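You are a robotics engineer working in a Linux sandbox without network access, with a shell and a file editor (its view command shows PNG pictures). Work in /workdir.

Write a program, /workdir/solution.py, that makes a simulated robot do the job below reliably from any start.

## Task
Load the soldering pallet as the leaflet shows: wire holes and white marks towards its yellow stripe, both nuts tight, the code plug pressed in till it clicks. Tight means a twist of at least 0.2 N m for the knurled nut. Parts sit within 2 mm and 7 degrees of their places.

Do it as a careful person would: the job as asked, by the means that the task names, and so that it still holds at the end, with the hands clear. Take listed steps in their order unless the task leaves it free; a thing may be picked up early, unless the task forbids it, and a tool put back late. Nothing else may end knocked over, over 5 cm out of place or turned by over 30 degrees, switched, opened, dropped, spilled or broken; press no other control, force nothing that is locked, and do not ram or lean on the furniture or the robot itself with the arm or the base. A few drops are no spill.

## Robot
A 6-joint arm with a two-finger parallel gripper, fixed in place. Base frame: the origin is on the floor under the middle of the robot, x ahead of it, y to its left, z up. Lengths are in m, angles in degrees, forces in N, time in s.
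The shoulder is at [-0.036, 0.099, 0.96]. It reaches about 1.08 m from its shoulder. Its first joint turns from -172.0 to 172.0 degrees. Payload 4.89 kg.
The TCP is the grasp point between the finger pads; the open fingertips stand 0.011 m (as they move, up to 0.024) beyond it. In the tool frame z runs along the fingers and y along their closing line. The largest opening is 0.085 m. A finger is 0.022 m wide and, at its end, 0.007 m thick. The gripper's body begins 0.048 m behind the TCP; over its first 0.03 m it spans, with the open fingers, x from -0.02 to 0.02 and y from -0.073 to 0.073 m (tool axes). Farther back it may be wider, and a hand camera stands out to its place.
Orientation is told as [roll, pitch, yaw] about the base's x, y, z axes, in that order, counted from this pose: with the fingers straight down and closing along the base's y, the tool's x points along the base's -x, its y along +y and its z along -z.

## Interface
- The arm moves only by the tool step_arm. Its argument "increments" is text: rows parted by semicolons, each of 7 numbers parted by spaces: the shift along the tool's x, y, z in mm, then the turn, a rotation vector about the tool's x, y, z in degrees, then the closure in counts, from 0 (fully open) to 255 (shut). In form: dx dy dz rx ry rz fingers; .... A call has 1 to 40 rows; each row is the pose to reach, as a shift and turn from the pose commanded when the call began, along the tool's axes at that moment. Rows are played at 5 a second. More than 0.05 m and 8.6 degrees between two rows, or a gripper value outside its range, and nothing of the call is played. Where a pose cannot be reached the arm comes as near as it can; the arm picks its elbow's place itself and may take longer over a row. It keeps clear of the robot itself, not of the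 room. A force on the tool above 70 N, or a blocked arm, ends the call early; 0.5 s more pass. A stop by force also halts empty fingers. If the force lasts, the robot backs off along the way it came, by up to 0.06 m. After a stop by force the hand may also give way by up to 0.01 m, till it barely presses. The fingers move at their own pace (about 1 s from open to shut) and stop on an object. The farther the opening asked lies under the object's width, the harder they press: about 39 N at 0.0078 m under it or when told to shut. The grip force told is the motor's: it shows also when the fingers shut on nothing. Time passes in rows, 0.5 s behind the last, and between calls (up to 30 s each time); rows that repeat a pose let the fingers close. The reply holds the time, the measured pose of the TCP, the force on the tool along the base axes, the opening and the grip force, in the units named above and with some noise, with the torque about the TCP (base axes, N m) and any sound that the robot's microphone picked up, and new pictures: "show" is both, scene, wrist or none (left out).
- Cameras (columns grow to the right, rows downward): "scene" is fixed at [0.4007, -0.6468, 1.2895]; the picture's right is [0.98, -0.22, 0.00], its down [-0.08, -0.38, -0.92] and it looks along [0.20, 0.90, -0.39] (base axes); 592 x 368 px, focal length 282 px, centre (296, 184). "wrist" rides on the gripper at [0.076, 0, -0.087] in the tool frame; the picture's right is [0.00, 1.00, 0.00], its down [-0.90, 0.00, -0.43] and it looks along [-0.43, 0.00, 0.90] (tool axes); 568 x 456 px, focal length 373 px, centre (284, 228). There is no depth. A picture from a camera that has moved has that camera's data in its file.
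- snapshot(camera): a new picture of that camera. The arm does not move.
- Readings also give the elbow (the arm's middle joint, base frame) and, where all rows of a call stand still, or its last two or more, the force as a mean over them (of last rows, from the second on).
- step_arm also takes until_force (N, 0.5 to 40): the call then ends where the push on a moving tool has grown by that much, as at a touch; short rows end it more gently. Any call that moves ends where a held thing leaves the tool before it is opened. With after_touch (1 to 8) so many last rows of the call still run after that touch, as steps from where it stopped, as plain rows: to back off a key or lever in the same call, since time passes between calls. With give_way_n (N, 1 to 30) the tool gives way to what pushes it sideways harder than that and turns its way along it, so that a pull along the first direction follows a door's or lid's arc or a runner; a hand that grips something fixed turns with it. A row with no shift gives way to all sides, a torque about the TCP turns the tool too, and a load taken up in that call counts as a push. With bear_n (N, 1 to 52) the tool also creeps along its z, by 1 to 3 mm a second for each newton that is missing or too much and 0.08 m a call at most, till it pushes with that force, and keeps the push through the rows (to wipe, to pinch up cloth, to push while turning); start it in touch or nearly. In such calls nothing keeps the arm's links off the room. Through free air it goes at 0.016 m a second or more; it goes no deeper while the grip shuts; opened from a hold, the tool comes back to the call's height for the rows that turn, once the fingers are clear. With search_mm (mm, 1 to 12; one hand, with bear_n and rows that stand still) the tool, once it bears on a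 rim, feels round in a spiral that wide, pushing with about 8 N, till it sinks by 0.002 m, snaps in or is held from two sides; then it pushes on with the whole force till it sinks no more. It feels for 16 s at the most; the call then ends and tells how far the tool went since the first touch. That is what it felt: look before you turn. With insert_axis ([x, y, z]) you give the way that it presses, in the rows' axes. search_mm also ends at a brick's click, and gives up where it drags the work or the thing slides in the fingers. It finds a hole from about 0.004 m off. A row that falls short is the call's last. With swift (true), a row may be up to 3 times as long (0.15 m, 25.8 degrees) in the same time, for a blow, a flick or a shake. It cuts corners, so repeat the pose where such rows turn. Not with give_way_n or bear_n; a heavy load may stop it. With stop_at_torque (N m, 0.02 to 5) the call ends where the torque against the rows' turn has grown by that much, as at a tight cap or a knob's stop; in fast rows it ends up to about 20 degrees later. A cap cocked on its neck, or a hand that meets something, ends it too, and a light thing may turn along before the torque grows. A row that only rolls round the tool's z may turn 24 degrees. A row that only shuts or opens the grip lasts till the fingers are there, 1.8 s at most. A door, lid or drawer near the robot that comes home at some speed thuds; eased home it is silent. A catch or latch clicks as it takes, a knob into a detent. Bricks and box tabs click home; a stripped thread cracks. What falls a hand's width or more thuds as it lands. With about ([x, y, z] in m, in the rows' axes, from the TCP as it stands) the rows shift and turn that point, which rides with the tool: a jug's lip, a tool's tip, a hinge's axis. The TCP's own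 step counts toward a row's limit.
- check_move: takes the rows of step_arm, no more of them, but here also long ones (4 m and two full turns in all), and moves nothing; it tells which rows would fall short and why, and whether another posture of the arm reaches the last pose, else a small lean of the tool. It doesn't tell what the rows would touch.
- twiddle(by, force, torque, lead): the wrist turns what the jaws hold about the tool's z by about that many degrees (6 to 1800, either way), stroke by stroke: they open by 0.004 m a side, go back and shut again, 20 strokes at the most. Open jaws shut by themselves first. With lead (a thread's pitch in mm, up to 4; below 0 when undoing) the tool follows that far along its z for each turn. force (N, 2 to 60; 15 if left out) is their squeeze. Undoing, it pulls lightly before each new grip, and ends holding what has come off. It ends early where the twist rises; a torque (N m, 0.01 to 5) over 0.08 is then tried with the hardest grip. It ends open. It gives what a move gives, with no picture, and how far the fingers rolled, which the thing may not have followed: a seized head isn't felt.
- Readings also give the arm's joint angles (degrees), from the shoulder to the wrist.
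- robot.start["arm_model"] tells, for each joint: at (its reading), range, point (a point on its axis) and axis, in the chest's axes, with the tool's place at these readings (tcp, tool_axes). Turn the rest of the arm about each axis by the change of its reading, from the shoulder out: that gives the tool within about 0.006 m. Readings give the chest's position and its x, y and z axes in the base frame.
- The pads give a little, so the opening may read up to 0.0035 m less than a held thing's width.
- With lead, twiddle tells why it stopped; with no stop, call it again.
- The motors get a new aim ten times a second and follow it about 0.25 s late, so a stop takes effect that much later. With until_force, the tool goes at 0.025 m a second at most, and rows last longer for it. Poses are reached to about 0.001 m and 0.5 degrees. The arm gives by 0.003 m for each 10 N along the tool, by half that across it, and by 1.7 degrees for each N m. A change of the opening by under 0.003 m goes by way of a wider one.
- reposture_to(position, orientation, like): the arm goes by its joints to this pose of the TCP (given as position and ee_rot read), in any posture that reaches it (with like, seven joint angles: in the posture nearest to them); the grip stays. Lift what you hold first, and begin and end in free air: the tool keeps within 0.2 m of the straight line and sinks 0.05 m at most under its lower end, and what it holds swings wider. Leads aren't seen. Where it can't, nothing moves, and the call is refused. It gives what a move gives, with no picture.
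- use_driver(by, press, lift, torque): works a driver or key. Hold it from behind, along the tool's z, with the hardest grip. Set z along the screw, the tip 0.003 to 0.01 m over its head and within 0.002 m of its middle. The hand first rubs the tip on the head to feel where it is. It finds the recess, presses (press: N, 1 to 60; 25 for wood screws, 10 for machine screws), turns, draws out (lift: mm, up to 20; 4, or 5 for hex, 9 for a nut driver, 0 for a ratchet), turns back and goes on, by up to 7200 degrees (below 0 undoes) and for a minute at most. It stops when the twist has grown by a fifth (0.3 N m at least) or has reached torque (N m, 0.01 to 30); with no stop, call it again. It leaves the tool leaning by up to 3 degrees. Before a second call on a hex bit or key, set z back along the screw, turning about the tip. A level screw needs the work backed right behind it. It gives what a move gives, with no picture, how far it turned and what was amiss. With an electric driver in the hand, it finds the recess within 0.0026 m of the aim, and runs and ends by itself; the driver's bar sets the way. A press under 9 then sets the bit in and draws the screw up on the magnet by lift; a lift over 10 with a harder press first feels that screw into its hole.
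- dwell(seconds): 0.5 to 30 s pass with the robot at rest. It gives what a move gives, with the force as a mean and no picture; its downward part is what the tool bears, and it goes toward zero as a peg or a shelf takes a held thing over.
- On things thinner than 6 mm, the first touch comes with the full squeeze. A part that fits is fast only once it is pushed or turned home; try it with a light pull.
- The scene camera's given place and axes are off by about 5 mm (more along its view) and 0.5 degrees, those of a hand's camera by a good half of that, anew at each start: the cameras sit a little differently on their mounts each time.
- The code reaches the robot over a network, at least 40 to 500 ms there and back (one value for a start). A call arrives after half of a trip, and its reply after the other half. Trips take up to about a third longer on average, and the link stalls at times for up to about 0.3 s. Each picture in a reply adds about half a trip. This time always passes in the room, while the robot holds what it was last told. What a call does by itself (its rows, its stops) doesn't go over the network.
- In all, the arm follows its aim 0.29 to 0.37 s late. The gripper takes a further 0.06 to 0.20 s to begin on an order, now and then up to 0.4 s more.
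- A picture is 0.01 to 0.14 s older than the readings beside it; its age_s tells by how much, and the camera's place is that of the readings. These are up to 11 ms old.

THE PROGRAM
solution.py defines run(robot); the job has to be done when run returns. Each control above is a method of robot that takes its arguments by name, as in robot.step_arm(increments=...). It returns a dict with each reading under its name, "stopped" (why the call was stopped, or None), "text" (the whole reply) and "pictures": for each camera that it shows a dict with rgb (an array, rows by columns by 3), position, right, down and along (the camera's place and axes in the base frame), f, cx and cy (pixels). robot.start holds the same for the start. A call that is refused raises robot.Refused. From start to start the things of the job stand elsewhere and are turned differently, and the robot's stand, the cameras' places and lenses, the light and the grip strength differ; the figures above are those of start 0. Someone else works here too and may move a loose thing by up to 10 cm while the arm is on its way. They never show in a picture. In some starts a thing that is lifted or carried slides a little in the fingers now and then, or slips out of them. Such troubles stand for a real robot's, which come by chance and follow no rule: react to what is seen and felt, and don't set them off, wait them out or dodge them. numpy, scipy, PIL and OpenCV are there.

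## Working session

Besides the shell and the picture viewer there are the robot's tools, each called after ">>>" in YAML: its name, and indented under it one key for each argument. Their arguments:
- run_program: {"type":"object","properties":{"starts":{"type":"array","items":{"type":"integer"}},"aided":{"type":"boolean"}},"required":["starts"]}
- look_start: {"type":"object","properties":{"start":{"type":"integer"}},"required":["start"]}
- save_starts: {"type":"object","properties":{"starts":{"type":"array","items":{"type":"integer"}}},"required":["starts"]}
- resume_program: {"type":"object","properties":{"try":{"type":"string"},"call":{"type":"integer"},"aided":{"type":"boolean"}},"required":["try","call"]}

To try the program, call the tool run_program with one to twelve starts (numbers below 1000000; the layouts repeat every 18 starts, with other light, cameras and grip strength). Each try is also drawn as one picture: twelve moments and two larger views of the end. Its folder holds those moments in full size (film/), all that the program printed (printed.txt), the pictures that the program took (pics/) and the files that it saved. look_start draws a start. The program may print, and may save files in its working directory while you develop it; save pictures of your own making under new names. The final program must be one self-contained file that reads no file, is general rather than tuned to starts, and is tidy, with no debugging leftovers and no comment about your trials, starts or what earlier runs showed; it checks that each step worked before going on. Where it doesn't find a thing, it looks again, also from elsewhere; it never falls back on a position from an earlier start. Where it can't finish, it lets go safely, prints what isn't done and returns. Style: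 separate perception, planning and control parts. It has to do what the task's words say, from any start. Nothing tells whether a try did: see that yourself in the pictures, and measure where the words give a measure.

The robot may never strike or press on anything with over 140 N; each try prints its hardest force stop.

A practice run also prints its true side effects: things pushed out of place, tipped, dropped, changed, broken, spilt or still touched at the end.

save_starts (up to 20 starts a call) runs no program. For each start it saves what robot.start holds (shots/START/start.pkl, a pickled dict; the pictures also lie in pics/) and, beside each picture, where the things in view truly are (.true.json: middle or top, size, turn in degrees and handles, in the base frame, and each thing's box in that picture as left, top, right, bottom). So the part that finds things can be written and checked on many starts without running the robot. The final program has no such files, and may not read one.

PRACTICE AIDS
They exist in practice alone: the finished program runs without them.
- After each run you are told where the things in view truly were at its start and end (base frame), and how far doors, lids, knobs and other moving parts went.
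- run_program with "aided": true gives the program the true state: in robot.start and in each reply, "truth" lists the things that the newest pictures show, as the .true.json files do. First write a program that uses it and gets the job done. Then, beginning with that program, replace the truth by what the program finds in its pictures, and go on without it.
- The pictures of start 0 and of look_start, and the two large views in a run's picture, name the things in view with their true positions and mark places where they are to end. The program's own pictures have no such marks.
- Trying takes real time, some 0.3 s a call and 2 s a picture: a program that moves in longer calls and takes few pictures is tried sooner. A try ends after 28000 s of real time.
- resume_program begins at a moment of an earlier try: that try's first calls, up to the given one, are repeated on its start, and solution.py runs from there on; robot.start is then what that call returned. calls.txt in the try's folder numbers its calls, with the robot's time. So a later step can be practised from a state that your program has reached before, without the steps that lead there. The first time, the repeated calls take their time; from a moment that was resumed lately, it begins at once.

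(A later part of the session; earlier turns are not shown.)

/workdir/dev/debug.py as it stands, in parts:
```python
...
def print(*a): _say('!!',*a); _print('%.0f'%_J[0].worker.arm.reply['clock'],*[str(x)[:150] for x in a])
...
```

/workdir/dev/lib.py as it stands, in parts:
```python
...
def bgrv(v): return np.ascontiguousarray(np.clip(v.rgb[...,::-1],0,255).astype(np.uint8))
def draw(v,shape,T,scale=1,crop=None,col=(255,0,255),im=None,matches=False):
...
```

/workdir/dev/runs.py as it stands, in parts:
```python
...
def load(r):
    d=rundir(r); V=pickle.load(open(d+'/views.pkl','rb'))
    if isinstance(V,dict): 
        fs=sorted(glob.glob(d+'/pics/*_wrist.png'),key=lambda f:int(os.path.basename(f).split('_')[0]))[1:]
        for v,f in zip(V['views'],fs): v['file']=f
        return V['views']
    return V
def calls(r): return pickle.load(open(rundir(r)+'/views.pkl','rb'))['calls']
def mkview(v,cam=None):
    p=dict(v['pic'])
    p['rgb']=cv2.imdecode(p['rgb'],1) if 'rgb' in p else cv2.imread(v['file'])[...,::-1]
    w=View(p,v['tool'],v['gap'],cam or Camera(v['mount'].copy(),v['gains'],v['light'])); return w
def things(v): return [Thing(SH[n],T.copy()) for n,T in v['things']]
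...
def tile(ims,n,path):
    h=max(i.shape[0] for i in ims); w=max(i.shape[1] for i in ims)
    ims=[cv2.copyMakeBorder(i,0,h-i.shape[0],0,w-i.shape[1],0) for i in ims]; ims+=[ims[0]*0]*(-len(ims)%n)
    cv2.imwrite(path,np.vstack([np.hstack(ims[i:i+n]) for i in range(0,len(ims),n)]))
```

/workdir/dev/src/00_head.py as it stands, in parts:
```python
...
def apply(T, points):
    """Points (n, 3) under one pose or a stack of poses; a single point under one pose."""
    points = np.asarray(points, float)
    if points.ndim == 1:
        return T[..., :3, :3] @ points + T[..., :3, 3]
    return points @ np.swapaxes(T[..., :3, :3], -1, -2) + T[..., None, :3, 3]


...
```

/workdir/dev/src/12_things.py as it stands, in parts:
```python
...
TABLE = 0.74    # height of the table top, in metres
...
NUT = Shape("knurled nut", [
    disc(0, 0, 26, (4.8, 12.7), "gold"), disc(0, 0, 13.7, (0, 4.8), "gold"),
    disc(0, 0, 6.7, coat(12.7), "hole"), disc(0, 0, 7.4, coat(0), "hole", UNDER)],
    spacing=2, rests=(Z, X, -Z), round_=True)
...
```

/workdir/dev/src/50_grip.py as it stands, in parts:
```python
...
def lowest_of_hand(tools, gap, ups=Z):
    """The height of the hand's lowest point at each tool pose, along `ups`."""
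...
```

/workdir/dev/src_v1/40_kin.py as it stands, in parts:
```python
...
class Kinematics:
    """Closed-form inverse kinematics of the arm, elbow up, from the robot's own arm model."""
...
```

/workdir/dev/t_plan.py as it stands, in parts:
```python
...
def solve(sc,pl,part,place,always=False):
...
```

```bash
cd /workdir && cat dev/src/40_kin.py dev/src/50_grip.py
```

```text
# ======================================================================================
# Planning
# ======================================================================================

class Kinematics:
    """Closed-form inverse kinematics of the arm, elbow up, from the robot's own arm model."""

    def __init__(self, start):
        model = start["arm_model"]
        joints = [0, 1, 3, 4, 5, 6]
        points = np.array(model["point"])[joints] + start["chest position"]
        side = unit(model["axis"][1])
        self.limits = np.array(model["range"], float)[joints]
        self.shoulder = points[0]
        self.upper, self.fore = (np.linalg.norm(np.cross(points[i + 1] - points[i], side))
                                 for i in (1, 2))
        self.elbow_offset = (points[2] - points[0]) @ side
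        self.wrist_offset = (points[4] - points[0]) @ side
        self.wrist_link = abs((points[5] - points[4]) @ unit(model["axis"][5]))
        tcp = np.array(model["tcp"]) + start["chest position"]
        self.tool_length = (tcp - points[4]) @ unit(model["axis"][6])

    def _wrist(self, position, forward):
        centre = position - self.tool_length * forward - self.shoulder
        radius = np.maximum(np.hypot(centre[..., 0], centre[..., 1]), self.wrist_offset)
        swing = np.arctan2(centre[..., 1], centre[..., 0]) - np.arcsin(self.wrist_offset / radius)
        out = np.stack([np.cos(swing), np.sin(swing), 0 * swing], axis=-1)
        side = np.cross(Z, out)
        return centre, swing, out, side, unit(np.cross(forward, side))

    def solve(self, tools):
        """Joint angles, whether they can be taken, and spheres along the links."""
        forward = tools[..., :3, 2]
        centre, swing, out, side, link = self._wrist(tools[..., :3, 3], forward)
        knuckle = centre - self.wrist_link * link
        along, up = np.sum(knuckle * out, axis=-1), knuckle[..., 2]
        bend = np.arccos(np.clip((along ** 2 + up ** 2 - self.upper ** 2 - self.fore ** 2)
                                 / (2 * self.upper * self.fore), -1, 1))
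        lift = np.arctan2(along, up) - np.arctan2(self.fore * np.sin(bend),
                                                  self.upper + self.fore * np.cos(bend))
        pitch = lift + bend + np.arctan2(link[..., 2], np.sum(link * out, axis=-1))
        yaw = np.arccos(np.clip(np.sum(forward * side, axis=-1), -1, 1))
        roll = np.arctan2(np.sum(tools[..., :3, 0] * np.cross(link, forward), axis=-1),
                          -np.sum(tools[..., :3, 0] * link, axis=-1))
        joints = np.degrees(np.stack([swing, lift, bend, pitch, yaw, roll], axis=-1))
        low = np.maximum(self.limits[:, 0] + 2, [-180, -180, 16, -180, 22, -180])
        high = np.minimum(self.limits[:, 1] - 2, [180, 180, 180, 270, 158, 180])
        usable = np.all((joints > low) & (joints < high), axis=-1)

        elbow = self.upper * (np.sin(lift)[..., None] * out + np.cos(lift)[..., None] * Z)
        elbow = elbow + self.elbow_offset * side
        forearm_end = knuckle - (self.wrist_offset - self.elbow_offset) * side
        links = [centre + 0.015 * link, centre - 0.05 * link, knuckle - 0.015 * link,
                 knuckle - 0.06 * side, forearm_end - 0.015 * side]
        links += [forearm_end + share * (elbow - forearm_end) for share in (0.2, 0.4, 0.7, 1.0)]
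        return joints, usable, np.stack(links, axis=-2) + self.shoulder

    def sweep(self, A, B, steps):
        """Poses from A to B in a straight line, with the last joint inside its range."""
        share = np.arange(1, steps + 1) / steps
        position = A[:3, 3] + share[:, None] * (B[:3, 3] - A[:3, 3])
        forward = blend(pose(), pose(turn_onto(A[:3, 2], B[:3, 2])), share)[:, :3, :3] @ A[:3, 2]
        first, last = np.radians(self.solve(np.array([A, B]))[0][:, 5])
        roll = (first + share * (last - first))[:, None]
        link = self._wrist(position, forward)[4]
        across = np.sin(roll) * np.cross(link, forward) - np.cos(roll) * link
        return pose(np.stack([across, np.cross(forward, across), forward], axis=-1), position)


@dataclass
class Obstacle:
    """A box, or the upright cylinder inside it."""
    pose: np.ndarray
    half: np.ndarray
    round: bool = False

    @classmethod
    def between(cls, frame, low, high, round_=False):
        low, high = np.asarray(low, float), np.asarray(high, float)
        return cls(frame @ pose(position=(low + high) / 2), (high - low) / 2, round_)

    def gaps(self, points):
        """Signed distance of points to the obstacle."""
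        local = (points - self.pose[:3, 3]) @ self.pose[:3, :3]
        a, b, c = (np.abs(local[..., i]) - self.half[i] for i in range(3))
        if self.round:
            a, b = np.hypot(local[..., 0], local[..., 1]) - self.half[0], -1.0
        outside = np.sqrt(sum(np.maximum(over, 0) ** 2 for over in (a, b, c)))
        return outside + np.minimum(np.maximum(np.maximum(a, b), c), 0)


def obstacles_of(things):
    return [Obstacle.between(thing.pose @ solid.frame, [*solid.outline.min(axis=0), solid.low],
                             [*solid.outline.max(axis=0), solid.high], len(solid.outline) > 4)
            for thing in things for solid in thing.shape.solids]


def floor_at(height):
    """Everything under that height, in front of the robot."""
    return Obstacle.between(pose(), [0.1, -1.5, 0], [2, 1.5, height])


def clearance(centres, radii, obstacles, far):
    """The least gap between each set of spheres (n, m, 3) and the obstacles, up to `far`."""
    least = np.full(len(centres), far)
    if not len(centres):
        return least
    middle = centres.mean(axis=1)
    spread = (np.linalg.norm(centres - middle[:, None], axis=-1) + radii).max(axis=1)
    for obstacle in obstacles:
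        near = obstacle.gaps(middle) - spread < least
        if near.any():
            least[near] = np.minimum(least[near], (obstacle.gaps(centres[near]) - radii).min(axis=1))
    return least


LINK_RADIUS = 0.056


class Mover:
    """Finds tool poses and ways that the arm can take without touching anything."""

    def __init__(self, kinematics):
        self.kinematics = kinematics

    def room(self, tools, gap, obstacles, load=None, far=0.03):
        """The gap that arm, hand and load keep to the obstacles; -1 where the arm can't go."""
        tools = np.asarray(tools).reshape(-1, 4, 4)
        _, usable, links = self.kinematics.solve(tools)
        room = np.where(usable, clearance(links, LINK_RADIUS, obstacles, far), -1.0)
        spheres = hand_spheres(round(gap, 4))
        groups = [spheres[spheres[:, 2] < -0.03], spheres[spheres[:, 2] >= -0.03]]
        if load is not None:
            groups.append(np.c_[load, np.zeros(len(load))])
        for group in groups:
            open_ = room > -0.004
            room[open_] = np.minimum(room[open_], clearance(apply(tools[open_], group[:, :3]),
                                                            group[:, 3], obstacles, far))
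        return room

    def effort(self, start, tools):
        """How far the joints have to turn, in degrees, the last one counting half."""
        change = self.kinematics.solve(tools)[0] - self.kinematics.solve(start)[0]
        return np.abs(change * [1, 1, 1, 1, 1, 0.5]).max(axis=-1)

    def _leg(self, A, B):
        steps = max(1, int(np.ceil(distance(A, B) / 0.04)))
        while True:
            rows = self.kinematics.sweep(A, B, steps)
            if turn_between(np.concatenate([A[None], rows[:-1]]), rows).max() < 8.2:
                return rows
            steps += 1 + steps // 8

    def route(self, start, goal, gap, obstacles, load=None, margin=0.012):
        """Rows from start to goal: straight if that is free, else over raised corners."""
        end_room = self.room([start, goal], gap, obstacles, load)
        if end_room[1] < -0.5:
            return None
        inward = [unit((self.kinematics.shoulder - T[:3, 3]) * [1, 1, 0]) for T in (start, goal)]
        base = max(start[2, 3], goal[2, 3])
        ways = [[]]
        for rise, pull, upright in product((0.0, 0.03, 0.07, 0.13, 0.2), (0.0, 0.05, 0.14), (0, 1)):
            corners = [shifted(T, (base + rise - T[2, 3]) * Z + pull * way)
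                       for T, way in zip((start, goal), inward)]
            if upright:
                corners[1:1] = [pose(turn_onto(T[:3, 2], -Z) @ T[:3, :3], T[:3, 3])
                                for T in corners]
            ways.append(corners)
        for corners in ways:
            stops = [start]
            for stop in corners + [goal]:
                if distance(stops[-1], stop) > 1e-4 or turn_between(stops[-1], stop) > 0.1:
                    stops.append(stop)
            if len(stops) == 1:
                return goal[None]
            rows = np.concatenate([self._leg(A, B) for A, B in zip(stops, stops[1:])])
            if not self.kinematics.solve(rows)[1].all():
                continue
            before = np.concatenate([start[None], rows[:-1]])
            samples = np.concatenate([blend(A, B, [0.35, 0.7, 1]) for A, B in zip(before, rows)])
            needed = np.minimum.reduce([np.full(len(samples), margin)] + [
                room - 0.001 + 0.15 * distance(samples, T) for room, T in zip(end_room, (start, goal))])
            if np.all(self.room(samples, gap, obstacles, load) >= needed):
                return rows
        return None

    def viewpoints(self, target, direction, reach, above=8.0):
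        """Tool poses from which the camera sees the target, looking along the direction.

        The target appears `above` degrees over the picture's centre, clear of the fingers."""
        aimed = turn_onto(Z, direction) @ turn(Z, np.arange(0, 360, 15.0)) @ turn(X, -above)
        return pose(aimed, target - reach * unit(direction)) @ inverse(CAMERA_MOUNT)


# ---- Grips ---------------------------------------------------------------------------

# For each part: the axes that the fingers may close along, and how far the tool may lean
# while the part goes into the pallet.
HANDLING = {TERMINAL: ((1, 0), 25), RELAY: ((1, 0), 25), BOARD: ((0, 1), 25),
            BAR: ((1, 2), 25), NUT: ((1,), 1), PLUG: ((1,), 55)}
STEEPEST = 73.0             # the farthest that the tool is ever tilted
PLAYS = (7 * MM, 4 * MM, 2.5 * MM)      # how far each open finger may stand off from a part
RISES = np.array([0, 3, 7, 12, 19, 28, 42, 60]) * MM
WOUND_BACK = -150.0         # the last joint's angle before a nut's first turn


@dataclass
class Grips:
    """Tool poses in a part's frame, the width that each closes on, and how poorly it holds."""
    tools: np.ndarray
    widths: np.ndarray
    costs: np.ndarray
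    skims: np.ndarray       # whether the fingertips first feel for the surface under the part


def pinches(shape, index, rotation):
    """Yields the ways to pinch a part across one of its axes, with the tool turned so.

    Each is the fingertips' place, the share of the part's side that they hold, and a cost."""
    size = np.ptp(shape.bulk.corners, axis=0)
    face, margin = np.minimum(size, 0.07), 2 * MM if shape is BOARD else 1.5 * MM
    face[[0, index] if shape.round else index] = 0
    counts = np.clip(np.ceil(face / (0.4 * MM)), 1, 30)
    contacts = np.stack(np.meshgrid(*[(np.arange(n) - (n - 1) / 2) * side / n
                                      for side, n in zip(face, counts)]), axis=-1).reshape(-1, 3)
    across, _, along = (contacts @ rotation).T
    tips = np.r_[np.arange(along.max(), along.min() + margin, -max(MM, np.ptp(along) / 16)),
                 along.max() + np.array([0.4, 1, 2, 3, 4.5]) * MM]
    for tip, aside in product(tips, np.array([0, -4, 4, -8, 8]) * MM * max(1, face.max() / 0.05)):
        held = (np.abs(across - aside) < 0.011 - margin) & (np.abs(tip - along - 0.019) < 0.019 - margin)
        if held.sum() > 2 and tip - along.min() < (0.2 if shape is BAR else 0.05):
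            off_centre = np.linalg.norm(contacts[held, :2].mean(axis=0)) / (0.012 + 0.1 * face.max())
            place = shape.bulk.sphere[0] + rotation @ [aside, 0, tip]
            place[index] = shape.middle[index]
            yield place, held.mean(), (off_centre ** 2 + 12 * abs(aside)
                                       + 0.3 * ramp(tip - along.min(), 0.008, 0.0))


def skim(rotation):
    """Like a pinch, for a board that lies flat: the fingertips' lowest corner is at its face."""
    down = np.sign(rotation[2, 2]) * Z
    slope = round(rotation[:, 0] @ down, 3)
    place = BOARD.middle - 0.8 * MM * down - 0.011 * np.sign(slope) * rotation[:, 0]
    return place, 0.1, 1.8 + 6 * abs(slope)


@lru_cache
def grips_of(shape):
    found, indices = [], HANDLING[shape][0]
    for index, side, tilt in product(indices, (1,) if shape.round else (1, -1), np.arange(0, 360, 7.5)):
        closing, width = side * np.eye(3)[index], (shape.high - shape.low)[index]
        forward = turn(closing, tilt) @ (-Y if index == 2 else -Z)
        rotation = np.column_stack([np.cross(closing, forward), closing, forward])
        ways = [(*way, False) for way in pinches(shape, index, rotation)]
        if shape is BOARD and abs(forward[2]) > 0.9:
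            ways.append((*skim(rotation), True))
        found += [(pose(rotation, tip - fingertip(width) * forward), width, share,
                   cost + 0.4 * (index != indices[0]), skims) for tip, share, cost, skims in ways]
    tools, widths, shares, costs, skims = map(np.array, zip(*found))
    return Grips(tools, widths, costs - 0.8 * np.log(shares / shares.max()), skims)


def fitting_costs(shape):
    """How poorly each grip suits putting the part into its place. A nut is held on its axis."""
    tools = grips_of(shape).tools
    lean = angle(tools[:, :3, 2], -Z)
    centred = (np.linalg.norm(tools[:, :2, 3], axis=1) < 0.5 * MM) | (shape is not NUT)
    return np.where(centred & (lean < HANDLING[shape][1]), lean / 25, np.inf)


def way_out(tools):
    """The direction nearest to straight up in which open fingers slide off a part."""
    closing = tools[..., :3, 1]
    return unit(Z - closing[..., 2:] * closing)


def drag_out(tools):
    """The level move that draws a finger out from under a part that has been let go."""
    closing = tools[..., :3, 1]
    return -0.035 * unit(closing * [1, 1, 0]) * np.sign(closing[..., 2:]) * (np.abs(closing[..., 2:]) > 0.25)


def lowest_of_hand(tools, gap, ups=Z):
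    """The height of the hand's lowest point at each tool pose, along `ups`."""
    spheres = hand_spheres(round(gap, 4))
    local = np.sum(tools[:, :3, :3] * ups[..., None], axis=1)
    lowest = [(some @ spheres[:, :3].T - spheres[:, 3]).min(axis=1)
              for some in np.array_split(local, 1 + len(local) // 500)]
    return np.concatenate(lowest) + np.sum(tools[:, :3, 3] * ups, axis=1)


def tilt_cost(tilt):
    return np.where(tilt < STEEPEST, 0.5 * (tilt / 45) ** 2 + ramp(tilt, 55, STEEPEST), np.inf)


def tightness(room, wanted=3 * MM):
    return np.where(room > 0.15 * MM, 1.5 * ramp(room, wanted, 0) ** 2, np.inf)


@lru_cache
def lay_downs(shape):
    """For each way to lie and each grip: the cost of setting the part down so, and its rotation.

    The part may lean when it is let go, as long as it then falls the right way. It may lean
    farther where the upper finger can pull it over."""
    grips, options = grips_of(shape), []
    weighed = shape.corners - shape.bulk.sphere[0]
    for up in shape.rests:
        back = -grips.tools[:, :3, 2]
        sides = np.array([side for side in BOX_RESTS if abs(side @ up) < 0.5])
        towards = sides[np.argmax(back @ sides.T, axis=1)]

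        def leaning(lean):
            ups = np.cos(np.radians(lean)) * up + np.sin(np.radians(lean)) * towards
            return ups, -(ups @ weighed.T).min(axis=1)

        costs, best = np.full(len(back), np.inf), np.zeros((len(back), 3))
        heights = np.array([leaning(lean)[1] for lean in range(91)])
        tipping = np.cumprod(heights > np.maximum.accumulate(heights) - 0.03 * MM, axis=0).sum(axis=0) - 5
        tipping += 15 * (shape is BAR) * (np.abs(grips.tools[:, :3, 1] @ up) > 0.9)
        for lean in range(0, 75, 5):
            ups = leaning(lean)[0]
            tilt, lift = angle(back, ups), np.zeros(len(back))
            fall = heights[lean] - heights[0]
            stable = (lean < tipping - 6) & (tilt < STEEPEST) & (fall < (0.03 if shape is BOARD else 0.008))
            for width in np.unique(grips.widths[stable]):
                mine = stable & (grips.widths == width)
                lift[mine] = lowest_of_hand(grips.tools[mine], width + 2 * PLAYS[-1], ups[mine])
            room = lift - (ups @ shape.corners.T).min(axis=1)
            cost = np.where(stable, tilt_cost(tilt) + tightness(room)
                            + 0.3 * (lean > 0) + 4 * (lean / np.maximum(tipping, 1)) ** 2, np.inf)
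            best[cost < costs], costs = ups[cost < costs], np.minimum(cost, costs)
        options.append((up, costs, best))
    return options


def ranked(costs, surcharge, batch=60):
    """Yields (total, index) from the least total up; surcharges are worked out only as needed."""
    order, waiting = np.argsort(costs), []
    order = order[np.isfinite(costs[order])]
    for first in range(0, len(order), batch):
        some = order[first:first + batch]
        waiting = sorted(waiting + [entry for entry in zip(costs[some] + surcharge(some), some)
                                    if np.isfinite(entry[0])])
        while waiting and waiting[0][0] <= costs[some[-1]]:
            yield waiting.pop(0)
    yield from waiting


def spots_for(shape, up, surfaces):
    """The poses with that direction up that are free on the surfaces, and the room to spare."""
    turns = pose(turn(Z, np.arange(0.0, 360, 15)) @ turn_onto(up, Z)) @ pose(position=-shape.middle)
    turns[:, 2, 3] -= apply(turns[0], shape.corners)[:, 2].min()
    along = np.linspace(-1, 1, 21) * shape.high[0] if shape is BAR else np.zeros(1)
    needed = (shape.high[1] if shape is BAR else shape.radius) + 0.006 + 0.012 * (np.abs(along) < 0.02)
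    ends, spare = [], []
    for surface, T in product(surfaces, turns):
        poses = shifted(T, surface.spots)
        room = (surface.space(apply(poses, shape.middle + np.outer(along, X))) - needed).min(axis=1)
        ends.append(poses[room > 0])
        spare.append(room[room > 0])
    return np.concatenate(ends), np.concatenate(spare)


def slots_for(up, things):
    """The poses of a level board on free rails of the board rest, and the room to spare."""
    turns = pose(turn(Z, np.array([0.0, 180.0])) @ turn_onto(up, Z), BOARD.middle)
    ends = np.reshape([thing.pose @ shifted(turns, [x * MM, 0, BOARD_REST.high[2]])
                       for thing, x in product(things, REST_SLOTS) if thing.shape is BOARD_REST],
                      (-1, 4, 4)) @ pose(position=-BOARD.middle)
    others = obstacles_of([thing for thing in things if thing.shape is not BOARD_REST])
    spare = clearance(apply(ends, BOARD.spots.points), 0.0, others, 0.03) - 4 * MM
    return ends[spare > 0], spare[spare > 0]


@dataclass
class Plan:
    """How a part is picked up, and where it is let go."""
    cost: float
    start: np.ndarray           # the part's pose now
    grip: np.ndarray            # the tool's pose in the part's frame
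    width: float
    skims: bool
    play: float                 # how far the fingers stand off before they close
    end: np.ndarray = None      # the part's pose when it is let go
    end_play: float = PLAYS[0]
    pallet: np.ndarray = None   # the pallet's pose, if the part is let go in its place


class Planner:
    """Chooses grips, and places to set parts down, among the things on the table."""

    def __init__(self, mover, fixed):
        self.mover, self.fixed = mover, fixed
        self.failures = []      # tool poses at which picking up went wrong

    def access(self, tools, widths, things, part=None, plays=PLAYS):
        """The cost of getting the fingers in and out at these poses, and the play to do it with."""
        costs, chosen = np.full(len(tools), np.inf), np.zeros(len(tools))
        around, own = obstacles_of(things) + self.fixed, obstacles_of([part] if part else [])
        for width in np.unique(widths):
            floor = lowest_of_hand(tools, width)
            mine = np.flatnonzero((widths == width) & (floor > TABLE))
            shut = self.mover.room(tools[mine], width, around + [floor_at(TABLE - 0.005)], far=0.006)
            mine, shut = mine[shut > 0], shut[shut > 0]
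            paths = shifted(tools[mine, None], RISES[:, None] * way_out(tools[mine])[:, None])
            for play in plays if len(mine) else ():
                room = self.mover.room(paths, width + 2 * play, around + own, far=0.006)
                room = room.reshape(len(mine), -1).min(axis=1)
                lowest = np.minimum(floor[mine], lowest_of_hand(tools[mine], width + 2 * play))
                cost = (tightness(lowest - TABLE) + tightness(np.minimum(room, shut))
                        + 0.3 * ramp(room, 0.006, 0.003) + 10 * (plays[0] - play))
                better = cost < costs[mine]
                costs[mine[better]], chosen[mine[better]] = cost[better], play
        return costs, chosen

    def failures_at(self, part):
        return sum(np.linalg.norm(T[:3, 3] - part.centre) < 0.035 for T in self.failures)

    def _bad_memories(self, tools):
        """For each tool pose, how often picking up went wrong at much the same pose."""
        return sum((distance(tools, T) < 8 * MM) & (angle(tools[:, :3, 2], T[:3, 2]) < 12)
                   & (np.abs(tools[:, :3, 1] @ T[:3, 1]) > 0.93) for T in self.failures)

    def _pickups(self, part, things, grip_costs, grip_surcharge=np.zeros_like):
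        """Yields the grip's index and the plan of each way to pick a part up, the best first."""
        grips, T = grips_of(part.shape), part.pose
        if part.shape.round:
            T = T @ pose(turn(Z, np.degrees(np.arctan2(T[2, 1], T[2, 0]))))
        starts, usable = T @ part.shape.twins, np.flatnonzero(np.isfinite(grip_costs))
        tools = (starts[:, None] @ grips.tools[usable]).reshape(-1, 4, 4)
        index, plays = np.tile(usable, len(starts)), np.zeros(len(tools))
        joints, reachable, _ = self.mover.kinematics.solve(tools)
        costs = (grips.costs[index] + grip_costs[index] + tilt_cost(angle(tools[:, :3, 2], -Z))
                 + 0.1 * (joints[:, 5] / 180) ** 2 + 1.5 * self._bad_memories(tools)
                 + np.where(reachable, 0, np.inf))

        def surcharge(some):
            cost = grip_surcharge(index[some]).astype(float)
            open_ = some[np.isfinite(cost)]
            extra, plays[open_] = self.access(tools[open_], grips.widths[index[open_]], things, part)
            cost[np.isfinite(cost)] += extra
            return cost

        for cost, n in ranked(costs, surcharge):
            i = index[n]
            yield i, Plan(cost, starts[n // len(usable)], grips.tools[i], grips.widths[i],
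                          grips.skims[i], plays[n])

    def direct(self, part, place, pallet, things):
        """A plan that takes the part straight to its place, or None."""
        grips, goal = grips_of(part.shape), place.on(pallet)
        ends = goal @ part.shape.twins[::2 if part.shape.round else 1]
        around, arrivals = near(things, goal[:3, 3], 0.25), {}
        best_roll, weight = (WOUND_BACK, 3.0) if part.shape is NUT else (0.0, 0.2)

        def arrival(indices):
            new = np.setdiff1d(indices, list(arrivals)).astype(int)
            tools = (ends[:, None] @ grips.tools[new]).reshape(-1, 4, 4)
            costs, plays = self.access(tools, np.tile(grips.widths[new], len(ends)), around,
                                       plays=PLAYS[1:])
            costs += weight * ((self.mover.kinematics.solve(tools)[0][:, 5] - best_roll) / 180) ** 2
            for column, i in enumerate(new):
                row = costs[column::len(new)].argmin()
                arrivals[i] = costs[column::len(new)][row], ends[row], plays[column::len(new)][row]
            return np.array([arrivals[i][0] for i in indices])

        for i, plan in self._pickups(part, things, fitting_costs(part.shape), arrival):
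            return replace(plan, end=arrivals[i][1], end_play=arrivals[i][2], pallet=pallet.pose)
        return None

    def around_nut(self, nut, things):
        """A plan that grips a nut where it is, so as to turn it; or None."""
        return next((plan for _, plan in self._pickups(nut, things, fitting_costs(NUT))), None)

    def aside(self, part, things, surfaces):
        """A plan that sets the part down on a free surface, as upright as it can; or None."""
        options = lay_downs(part.shape)
        costs = np.array([cost + angle(up, Z) / 12 for up, cost, _ in options])
        tried = []
        for i, plan in self._pickups(part, things, costs.min(axis=0)):
            if any(turn_between(plan.grip, other) < 1 for other in tried):
                continue
            tried.append(plan.grip)
            up = options[costs[:, i].argmin()][2][i]
            berth = self.berth(Thing(part.shape, plan.start), plan.grip, plan.width, up, things, surfaces)
            if berth:
                return replace(plan, end=berth[0], end_play=berth[1])
            if len(tried) > 12:
                break
        return None

    def berth(self, part, grip, width, up, things, surfaces):
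        """A free place for a part that is let go with that direction up: its pose and the play.

        A board that is about level goes on the board rest if it can, where it is easy to grip."""
        choose = partial(self._best_berth, part, grip, width, things)
        level = part.shape is BOARD and abs(up[2]) > 0.9
        on_rest = choose(*slots_for(np.sign(up[2]) * Z, things)) if level else None
        return on_rest or choose(*spots_for(part.shape, up, surfaces))

    def _best_berth(self, part, grip, width, things, ends, spare):
        if not len(ends):
            return None
        tools = ends @ grip
        joints, reachable, _ = self.mover.kinematics.solve(tools)
        far = np.linalg.norm((ends[:, :3, 3] - self.mover.kinematics.shoulder)[:, :2], axis=1)
        costs = (2 * ramp(spare, 0.025, 0) ** 2 + 2 * distance(ends, part.pose)
                 + 2 * ramp(far, 0.8, 0.95) + 0.5 * ramp(np.abs(joints[:, 4] - 90), 40, 70)
                 + self.mover.effort(part.pose @ grip, tools) / 300 + np.where(reachable, 0, np.inf))
        costs[np.argsort(costs)[1500:]] = np.inf
        plays, drags = np.zeros(len(ends)), drag_out(tools)
        room = lowest_of_hand(tools[:1], width)[0] - apply(ends[0], part.shape.corners)[:, 2].min()
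        least = min(tightness(room), 1.5)

        def surcharge(some):
            access = partial(self.access, widths=np.full(len(some), width), things=things,
                             plays=PLAYS[-1:] if drags.any() else PLAYS)
            cost, plays[some] = access(tools[some])
            for share in (0.5, 1.0) if drags.any() else ():
                cost = np.maximum(cost, access(shifted(tools[some], share * drags[some]))[0])
            return cost - least

        return next(((ends[i], plays[i]) for _, i in ranked(costs, surcharge)), None)
```

```bash
cd /workdir/dev && export OMP_NUM_THREADS=1 OPENBLAS_NUM_THREADS=1 && cat > tmp.py <<'E'
from runs import *
V=load('013_start6')
ims=[]
for n,m in ((101,105),(102,105),(103,105),(104,105),(108,108),(109,108),(129,129),(137,137),(145,145),(153,153),(181,181),(197,197)):
    v=mkview(V[n]); im=bgrv(v)
    for t in things(V[m]):
        if t.shape is NUT: im=draw(v,NUT,t.pose,im=im)
    cv2.putText(im,str(n),(5,20),0,.7,(0,0,255),2); ims.append(cv2.resize(im,None,fx=.8,fy=.8))
tile(ims,4,'/tmp/a.png')
E
python3 tmp.py
```

```text
(no output)
```

View /tmp/a.png

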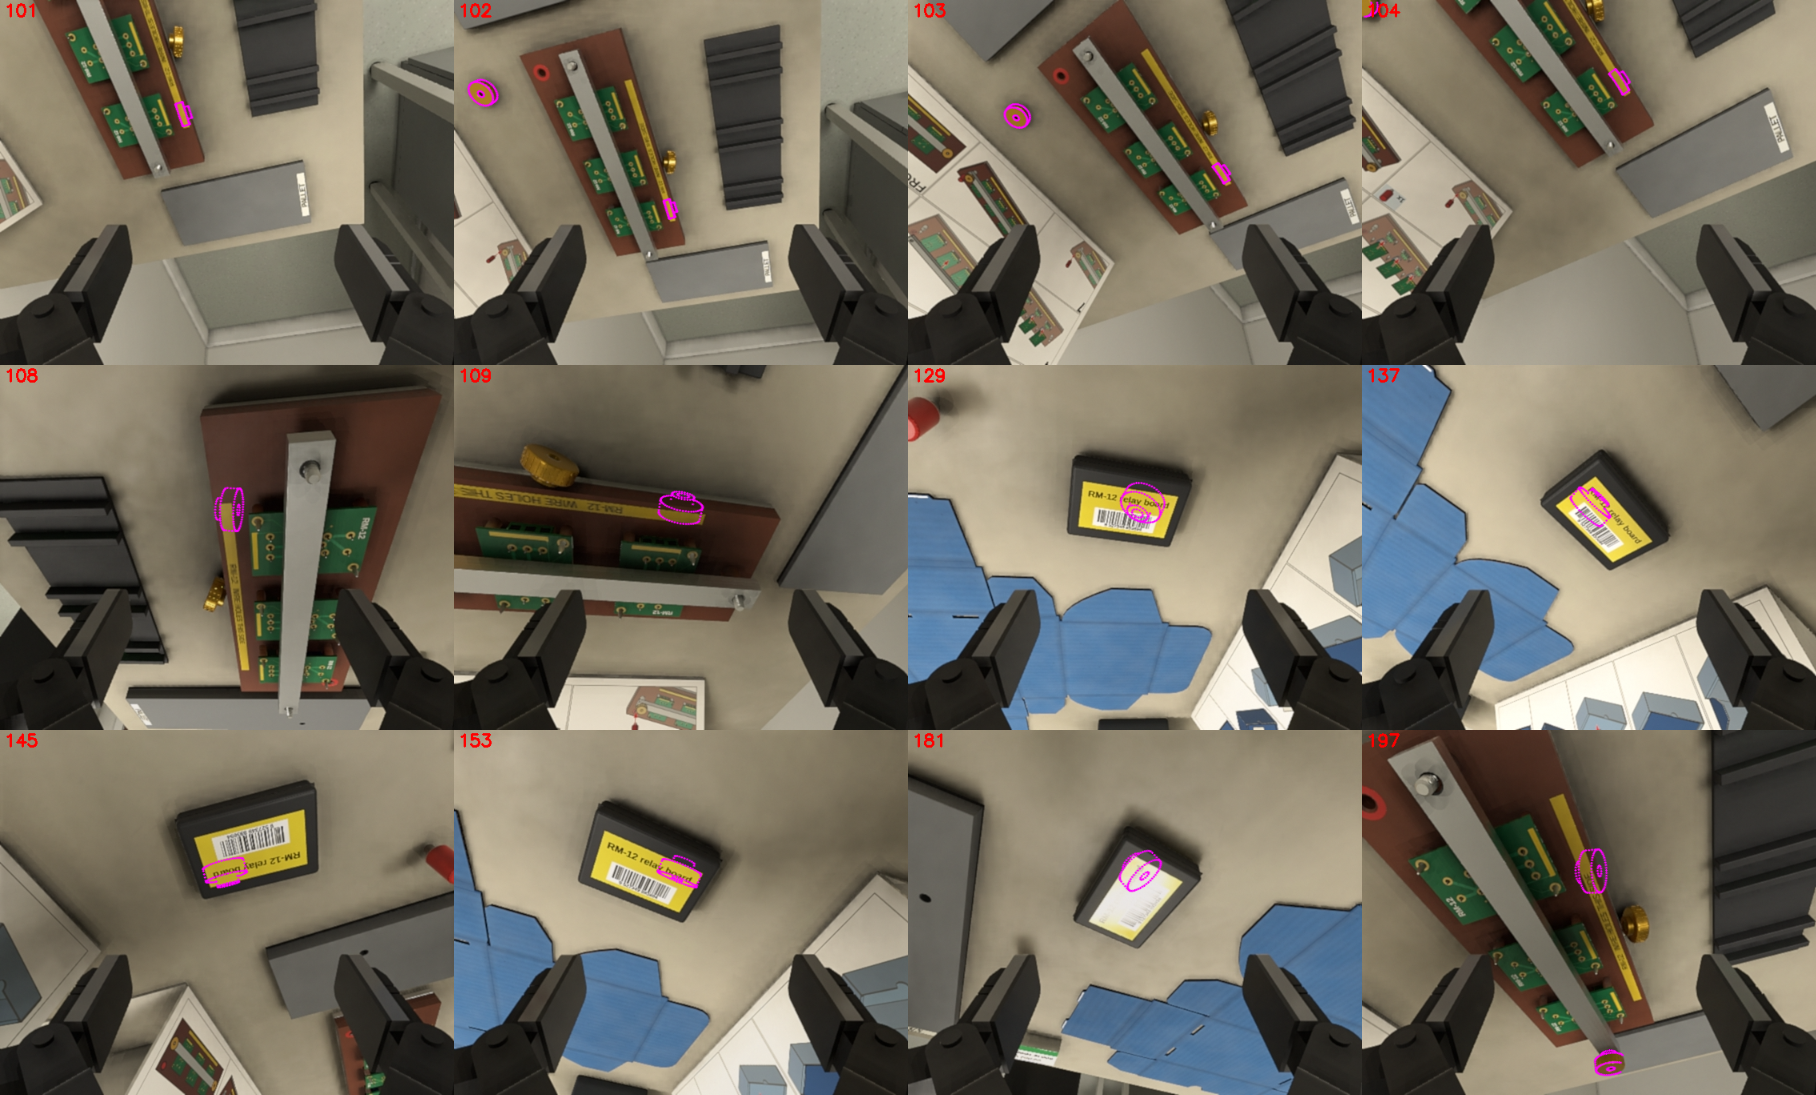

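```bash
cd /workdir/dev && export OMP_NUM_THREADS=1 OPENBLAS_NUM_THREADS=1 && cat > tmp.py <<'E'
from runs import *
import pickle
C=calls('013_start9'); S=pickle.load(open('/workdir/shots/9/start.pkl','rb')); K=Kinematics(S)
print(K.shoulder,K.upper,K.fore,K.elbow_offset,K.wrist_offset,K.wrist_link,K.tool_length,K.limits.tolist())
for r in glob.glob('/workdir/runs/01[0-3]_*/views.pkl'):
  try: C=calls(r.split('/')[-2])
  except Exception: continue
  for i,c in enumerate(C):
    k=[k for k in c['reply'] if k.startswith('out of reach')]
    if k:
        j,u,l=K.solve(c['pose'])
        print(r.split('/')[-2],i,'%.0f'%c['reply']['clock'],np.round(c['pose'][:3,3],3),np.round(c['pose'][:3,2],2),np.round(c['reply']['joint angles']),np.round(j),c['reply'][k[0]][:70]); 
        print('    links',np.round(l[[0,2,4,8]],2).tolist(),'cam',np.round(apply(c['pose'],np.array([.081,0,-.097])),2))
C=calls('013_start15')
for i,c in enumerate(C):
    t=c['reply']['clock']
    if 578<t<588 or 638<t<646 or 803<t<814 or 1093<t<1101:
        print(i,'%.1f'%t,'tipz %.1f'%((lowest_of_hand(c['pose'][None],c['reply']['finger_gap'])[0]-TABLE-.008)*1000),'gap %.1f'%(c['reply']['finger_gap']*1000),c['reply']['wrist_force'],c['reply']['grip_force'],{k:v for k,v in c['args'].items() if k!='increments'},str(c['reply']['stopped'])[:40])
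E
python3 tmp.py; ls /workdir/runs/013_start9/film
```

```text
[ 6.0e-02 -1.0e-04  9.6e-01] 0.4250404055108546 0.39199474407064433 0.00699886814045848 0.13399130137571033 0.10005096233750274 0.24213711820766035 [[-170.0, 170.0], [-95.0, 112.0], [2.0, 164.0], [-66.0, 273.0], [-170.0, 170.0], [-175.0, 175.0]]
013_start9 395 827 [0.474 0.093 0.83 ] [ 0.6   0.26 -0.76] [-24.  22.   0. 159. 211.  61. 109.] [-24.  22. 159. 211.  61. 109.] row 16 (row 16: the arm would meet the robot's body; short by 0.001 m 
    links [[0.34, 0.02, 1.02], [0.24, 0.07, 0.96], [0.19, -0.07, 0.96], [0.21, -0.06, 1.36]] cam [0.45 0.13 0.95]
013_start9 396 828 [0.474 0.093 0.83 ] [ 0.6   0.26 -0.76] [-23.  22.   0. 160. 212.  62. 110.] [-23.  22. 160. 212.  62. 110.] row 1 (row 1: the arm would meet the robot's body; short by 0.001 m an
    links [[0.34, 0.02, 1.02], [0.24, 0.07, 0.96], [0.19, -0.07, 0.96], [0.21, -0.06, 1.35]] cam [0.45 0.13 0.95]
013_start9 397 829 [0.474 0.093 0.83 ] [ 0.6   0.26 -0.76] [-23.  22.   0. 160. 212.  62. 110.] [-23.  22. 160. 212.  62. 110.] row 1 (row 1: the arm would meet the robot's body; short by 0.001 m an
    links [[0.34, 0.02, 1.02], [0.24, 0.07, 0.96], [0.19, -0.07, 0.96], [0.21, -0.06, 1.35]] cam [0.45 0.13 0.95]
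013_start9 398 830 [0.474 0.093 0.83 ] [ 0.6   0.26 -0.76] [-23.  22.   0. 160. 212.  62. 110.] [-23.  22. 160. 212.  62. 110.] row 2 (row 2: the arm would meet the robot's body; short by 0.006 m an
    links [[0.34, 0.02, 1.02], [0.24, 0.07, 0.96], [0.19, -0.07, 0.96], [0.21, -0.06, 1.35]] cam [0.45 0.13 0.95]
013_start9 399 831 [0.474 0.093 0.83 ] [ 0.6   0.26 -0.76] [-23.  22.   0. 160. 212.  62. 110.] [-23.  22. 160. 212.  62. 110.] row 1 (row 1: the arm would meet the robot's body; short by 0.012 m an
    links [[0.34, 0.02, 1.02], [0.24, 0.07, 0.96], [0.19, -0.07, 0.96], [0.21, -0.06, 1.35]] cam [0.45 0.13 0.95]
013_start9 493 1017 [0.475 0.189 0.805] [ 0.68  0.4  -0.61] [-10.  49.   0. 156. 249.  59. 153.] [-10.  49. 156. 249.  59. 153.] row 14 (row 14: the arm would meet the robot's body; short by 0.005 m 
    links [[0.32, 0.09, 0.96], [0.23, 0.11, 0.87], [0.21, -0.04, 0.88], [0.38, -0.05, 1.24]] cam [0.45 0.17 0.93]
013_start9 494 1019 [0.475 0.189 0.805] [ 0.68  0.4  -0.61] [-10.  48.   0. 156. 249.  59. 153.] [-10.  49. 156. 249.  59. 153.] row 3 (row 3: the arm would meet the robot's body; short by 0.004 m an
    links [[0.32, 0.09, 0.96], [0.23, 0.11, 0.87], [0.21, -0.04, 0.88], [0.38, -0.05, 1.24]] cam [0.45 0.17 0.93]
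283 578.3 tipz 6.3 gap 60.2 [-1.6, -0.3, -0.6] 0.1 {'until_force': 4.0} None
284 579.1 tipz 4.4 gap 60.2 [-0.5, -0.2, -0.9] 0.0 {} None
285 580.0 tipz 3.3 gap 60.2 [0.8, -0.1, -0.6] 0.0 {} None
286 580.9 tipz 3.3 gap 60.2 [-0.4, 0.2, 0.2] 0.1 {} None
287 582.0 tipz 1.4 gap 51.0 [1.0, 0.0, -0.4] 0.0 {} None
288 583.6 tipz -0.1 gap 51.0 [0.5, 0.9, -0.3] 0.0 {'until_force': 2.5} stopped in row 5: the force on the tool 
289 584.9 tipz 1.2 gap 38.8 [-2.4, -0.4, 7.1] 1.4 {} None
290 586.6 tipz 5.3 gap 60.4 [-0.4, 0.7, 0.6] 0.0 {} None
315 638.1 tipz 5.3 gap 78.3 [0.7, -0.5, -0.4] 0.0 {} None
316 639.3 tipz 5.3 gap 78.3 [-0.3, -0.2, 0.9] 0.0 {} None
317 640.5 tipz 2.3 gap 68.9 [-1.1, 0.7, -0.8] 0.0 {} None
318 642.3 tipz -0.1 gap 68.9 [0.4, 0.1, 0.6] 0.4 {'until_force': 2.5} stopped in row 5: the force on the tool 
319 643.6 tipz 1.7 gap 57.6 [1.8, -0.6, 8.6] 3.5 {} None
320 645.3 tipz 7.8 gap 78.3 [-0.8, -0.5, -0.3] 0.2 {} None
400 803.6 tipz 2.8 gap 60.5 [0.0, 0.6, 0.7] 0.0 {} None
401 804.5 tipz 3.9 gap 60.5 [-0.6, -0.1, 0.6] 0.1 {} None
402 805.5 tipz 2.1 gap 51.2 [-0.9, 0.3, -0.7] 0.0 {} None
403 807.4 tipz 0.0 gap 51.2 [-0.2, -0.3, 1.0] 0.2 {'until_force': 2.5} stopped in row 5: the force on the tool 
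404 808.7 tipz 0.2 gap 45.2 [-1.3, -0.5, 1.9] 20.7 {} None
405 810.7 tipz 18.9 gap 45.2 [-0.2, -0.2, -0.3] 20.6 {'until_force': 7} None
406 812.8 tipz 57.1 gap 38.1 [0.6, -0.1, -1.0] 0.1 {} stopped in row 4: the held thing left th
550 1094.0 tipz 4.4 gap 60.6 [-0.9, 0.0, 0.7] 0.0 {} None
551 1094.9 tipz 4.2 gap 60.6 [0.1, 0.2, 0.3] 0.1 {} None
552 1096.0 tipz 2.3 gap 51.4 [0.4, -0.8, 0.6] 0.0 {} None
553 1097.4 tipz 0.0 gap 51.4 [-0.3, -0.2, 0.4] 0.1 {'until_force': 2.5} stopped in row 4: the force on the tool 
554 1098.7 tipz 0.4 gap 45.1 [-1.1, 1.6, 3.0] 20.3 {} None
555 1100.8 tipz 19.6 gap 45.1 [0.2, 0.0, -0.5] 20.3 {'until_force': 7} None
00_0s.png
01_37s.png
02_122s.png
03_177s.png
04_251s.png
05_401s.png
06_553s.png
07_852s.png
08_999s.png
09_1167s.png
10_1538s.png
11_1708s.png
```

```bash
cd /workdir/dev && cat sub.py ids.py exp1.py t_drop.py t_survey.py
```

```text
def sub(f,a,b):
    f='/workdir/dev/src/'+f if '/' not in f else f
    s=open(f).read(); assert s.count(a)==1,(f,a,s.count(a)); open(f,'w').write(s.replace(a,b))
_IDS={(0.3314, 0.4515, 1.0182): 0, (0.4369, -0.1301, 1.0717): 1, (0.5498, 0.1078, 1.0222): 2, (0.4244, 0.2038, 1.0023): 3, (0.1991, 0.4607, 1.0425): 4, (0.4921, -0.0618, 1.002): 5, (0.0685, 0.541, 0.9918): 6, (0.3696, 0.2686, 1.0206): 7, (0.1317, 0.6201, 0.9846): 8, (0.5679, -0.0066, 1.0649): 9, (0.3704, 0.2779, 1.0362): 10, (0.3237, 0.5142, 0.9852): 11, (0.5409, 0.1473, 1.0138): 12, (0.5692, 0.2691, 1.0446): 13, (0.2089, 0.5774, 1.0841): 14, (0.5059, 0.1212, 1.0721): 15, (0.5918, -0.1042, 0.9816): 16, (0.5498, 0.1079, 0.9991): 17, (0.4582, 0.2106, 1.0108): 18, (0.4531, 0.2822, 1.0631): 19}
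# ---- dev only: sub-jobs
_T,_R,_B,_N=TERMINAL_PLACES,RELAY_PLACES,BOARD_PLACES,NUT_PLACES; _A=(BAR_PLACE,); _P=(PLUG_PLACE,)
_SUB={4:(_B,_A,_N,_P),11:(_B,_A,_N,_P),5:(_T[:1],_B,_A,_N,_P),9:(_B,_A,_N,_P),15:(_B,_A,_N,_P),0:(_B,_A,_N,_P),
      14:(_P,_T+_R,_B),17:(_P,_R,_A,_N),7:(_P,_T[:2],_A,_N),1:(_P,_T[:1],_A,_N),3:(_P,_T[:1]+_R[:1],_A,_N),2:(_P,_R[:1],_B,_A,_N)}
_V={}
def _setup(robot):
    k=_IDS[tuple(robot.start['position'])]; _V['k']=k; G['STAGES']=_SUB[k]; _CAP[0]=950
    _V['force']={4:15,11:35,5:25,9:25,15:35,0:15}.get(k,25); print('start',k,_V)
_np0=Job.next_part
def _np1(self,place):
    p=_np0(self,place); parts=self.scene.parts(place.shape)
    if self.scene.lying_on(Thing(place.shape,place.on(self.scene.pallet))): return p
    return max(parts,key=lambda q:round(angle(q.pose[:3,2],Z)/15)+5*len(self.scene.lying_on(q))+q.merit*.1)
Job.next_part=_np1
def _nuts(w):
    w.view(); ts=w.arm.reply.get('truth') or []
    _say('   truth',[(t['name'][-3:],round(t['centre'][1],3),t['foot_top_z'][0],t['yaw'],t['tilt']) for t in ts if t['name'] in('knurled nut','clamp bar') and t['centre'][2]>.775])
def _start_nut(self,place,seat):
    self.touch_down(seat)
    if _V['k']!=0:
        self.arm.bear(8,search_mm=3); self.arm.ease_off()
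    self.check_grip(); _nuts(self)
    for by in ((360,360,360) if _V['k'] in (4,11,7) else (1080,)):
        self.arm.twiddle(by=by,force=_V['force'],lead=1.0); _nuts(self)
        if self.arm.reply['stopped']: break
    return True
Worker.start_nut=_start_nut
def _tighten(self,nut):
    self.reach_nut(nut); rolled=0.; a=self.arm
    for _ in range(5):
        a.twiddle(by=1800,force=_V['force'],torque=0.3,lead=1.0); rolled+=a.reply['fingers rolled']; stop=a.reply['stopped']; _nuts(self)
        if stop: break
    if 'torque asked' in str(stop):
        a.set_opening(.018); T=a.pose.copy(); t0=a.reply['wrist_torque'][2]
        a.play(a.aim@pose(turn(Z,np.arange(1,21)*.6)),stop_at_torque=.25)
        _say('   proof turned %.1f torque %.2f>%.2f grip %.0f'%(turn_between(T,a.pose),t0,a.reply['wrist_torque'][2],a.reply['grip_force']),a.reply['stopped'])
        a.set_opening(.04); _nuts(self)
    self.rise()
    if 'torque asked' not in str(stop): raise Setback('not tight')
    return rolled
Worker.tighten=_tighten
def _press(self,place,seat):
    a=self.arm; self.touch_down(seat)
    if _V['k']%2: a.set_opening(0); _say('  shut grip',a.reply['grip_force'],_state(self))
    a.bear(8,search_mm=3)
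    for f in (14,20,28,36,46):
        if 'click' in a.reply['text']: break
        a.bear(f)
    a.ease_off(); _say('  eased',_state(self))
    a.slide(shifted(a.aim,1.5*MM*Z)); _say('  pulled',_state(self)); a.slide(shifted(a.aim,-1.5*MM*Z)); self.check_hold()
    return True
Worker.press_in=_press
from t_plan import *
import t_plan
seed=int(sys.argv[1]); rng=np.random.default_rng(seed)
def drop(sc,sh,up,xy,yaw):
    T=pose(turn(Z,yaw)@turn_onto(up,Z),[*xy,0])@pose(position=-sh.middle); T[2,3]+=TABLE-apply(T,sh.corners)[:,2].min()
    pts=sh.spots.points
    for h in (0,.008,.015,.020):
        U=shifted(T,h*Z); P=apply(U,pts); obs=obstacles_of(sc.things)
        if clearance(P[None],0.,obs,.01)[0]>-.0003:
            if h==0 or min(o.gaps(np.r_[xy,TABLE+h-.001][None])[0] for o in obs)<0: return U
            return None
for n in range(int(sys.argv[2])):
    s=SETS[rng.integers(18)]; sc,pl=world(s); k=rng.integers(*eval(sys.argv[3])); place=PLACES[k]
    if not all(len(sc.parts(sh))==len(sc.open_places(sh)) for sh in SIGNS): continue
    for p in PLACES[:k]:
        t=sc.parts(p.shape)[0]; t.pose=p.on(sc.pallet); sc.load(p,t)
    part=sc.parts(place.shape)[0]; sc.loose.remove(part); sh=part.shape
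    while True:
        up=sh.rests[rng.integers(len(sh.rests))]
        if sh is PLUG and up[2]==1: continue
        on=rng.random()<.5
        off=rng.uniform([-.05,-.14],[.05,.14]) if on else rng.uniform([-.22,-.35],[.1,.28])
        U=drop(sc,sh,up,sc.pallet.pose[:2,3]+off,rng.uniform(0,360))
        if U is not None: break
    part.pose=U; sc.loose.append(part); print(s,k,mm(part.centre-sc.pallet.pose[:3,3]),'up',up.astype(int),end='')
    solve(sc,pl,part,place,True)
from lib import *
import pickle,resource
cv2.setNumThreads(1)
cal=pickle.load(open('/workdir/data/cal.pkl','rb'))
TN={BAR:'clamp bar',BOARD:'relay board',NUT:'knurled nut',TERMINAL:'screw terminal',RELAY:'cube relay',PLUG:'code plug'}
FN=['clamp parts block','flat parts block','small board rest','plug carton','board case']
sets=[int(a) for a in sys.argv[1:]] or SETS
for s in sets:
    d=dataset(s); cam,V=views_of(d); t0=time.process_time(); msg=[]
    f=find_standing(PALLET,Chart([V['over0']],(0.25,-0.15),(1.05,0.9)))
    e=(f.pose[:2,3]-cal[s][1][:2,3])*1000; msg.append('pallet %.0f %.0f q%.2f'%(*e,f.score))
    P=cal[s][1][:3,3]; cam.mount=cal[s][0]
    vs=[V[n] for n in V if n.startswith('surv')]
    sc=Scene(); sc.pallet=Thing(PALLET,cal[s][1]); sc.leaflets=[find_leaflet(vs+[V['over0']],P+o*Y) for o in (0,-.5)]
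    t1=time.process_time(); sc.take_stock(vs)
    for sh,n in zip(FURNISHINGS,FN):
        if not sc.parts(sh): msg.append('NO '+n); continue
        t=tr(d,n); x=sc.parts(sh)[0]
        if t:
            e=np.linalg.norm(x.centre[:2]-t[0]['centre'][:2])*1000; dy=(yawof(x.pose)-t[0]['yaw']+90)%180-90
            if e>2 or abs(dy)>2: msg.append('%s err %.0f %.0f'%(n,e,dy))
    for sh in SIGNS:
        ts=tr(d,TN[sh]); o=[]
        for x in sc.parts(sh):
            t=min(ts,key=lambda t:np.linalg.norm(x.centre-t['centre'])); e=np.linalg.norm(x.centre-t['centre'])*1000; dt=angle(x.pose[:3,2],Z)-t['tilt']
            o.append('%.1f'%x.merit+('' if e<3 and abs(dt)<8 else '(e%.0f t%.0f)'%(e,dt)))
        msg.append(sh.name.split()[-1][:5]+' '+' '.join(o)+(' MISSING' if sc.missing(sh) else ''))
    ys,xs=np.nonzero(sc.table.extent); msg.append('x>%.0f y<%.0f'%(xs.min()*2-340,ys.max()*2-580))
    print(s,'; '.join(msg),'%.0f+%.0fs'%(t1-t0,time.process_time()-t1),resource.getrusage(0).ru_maxrss//1024,flush=True)
    pickle.dump(([(k.shape.name,k.pose) for k in sc.things],sc.table.bare,sc.table.low,sc.table.high),open('/workdir/data/world_%d.pkl'%s,'wb'))
```

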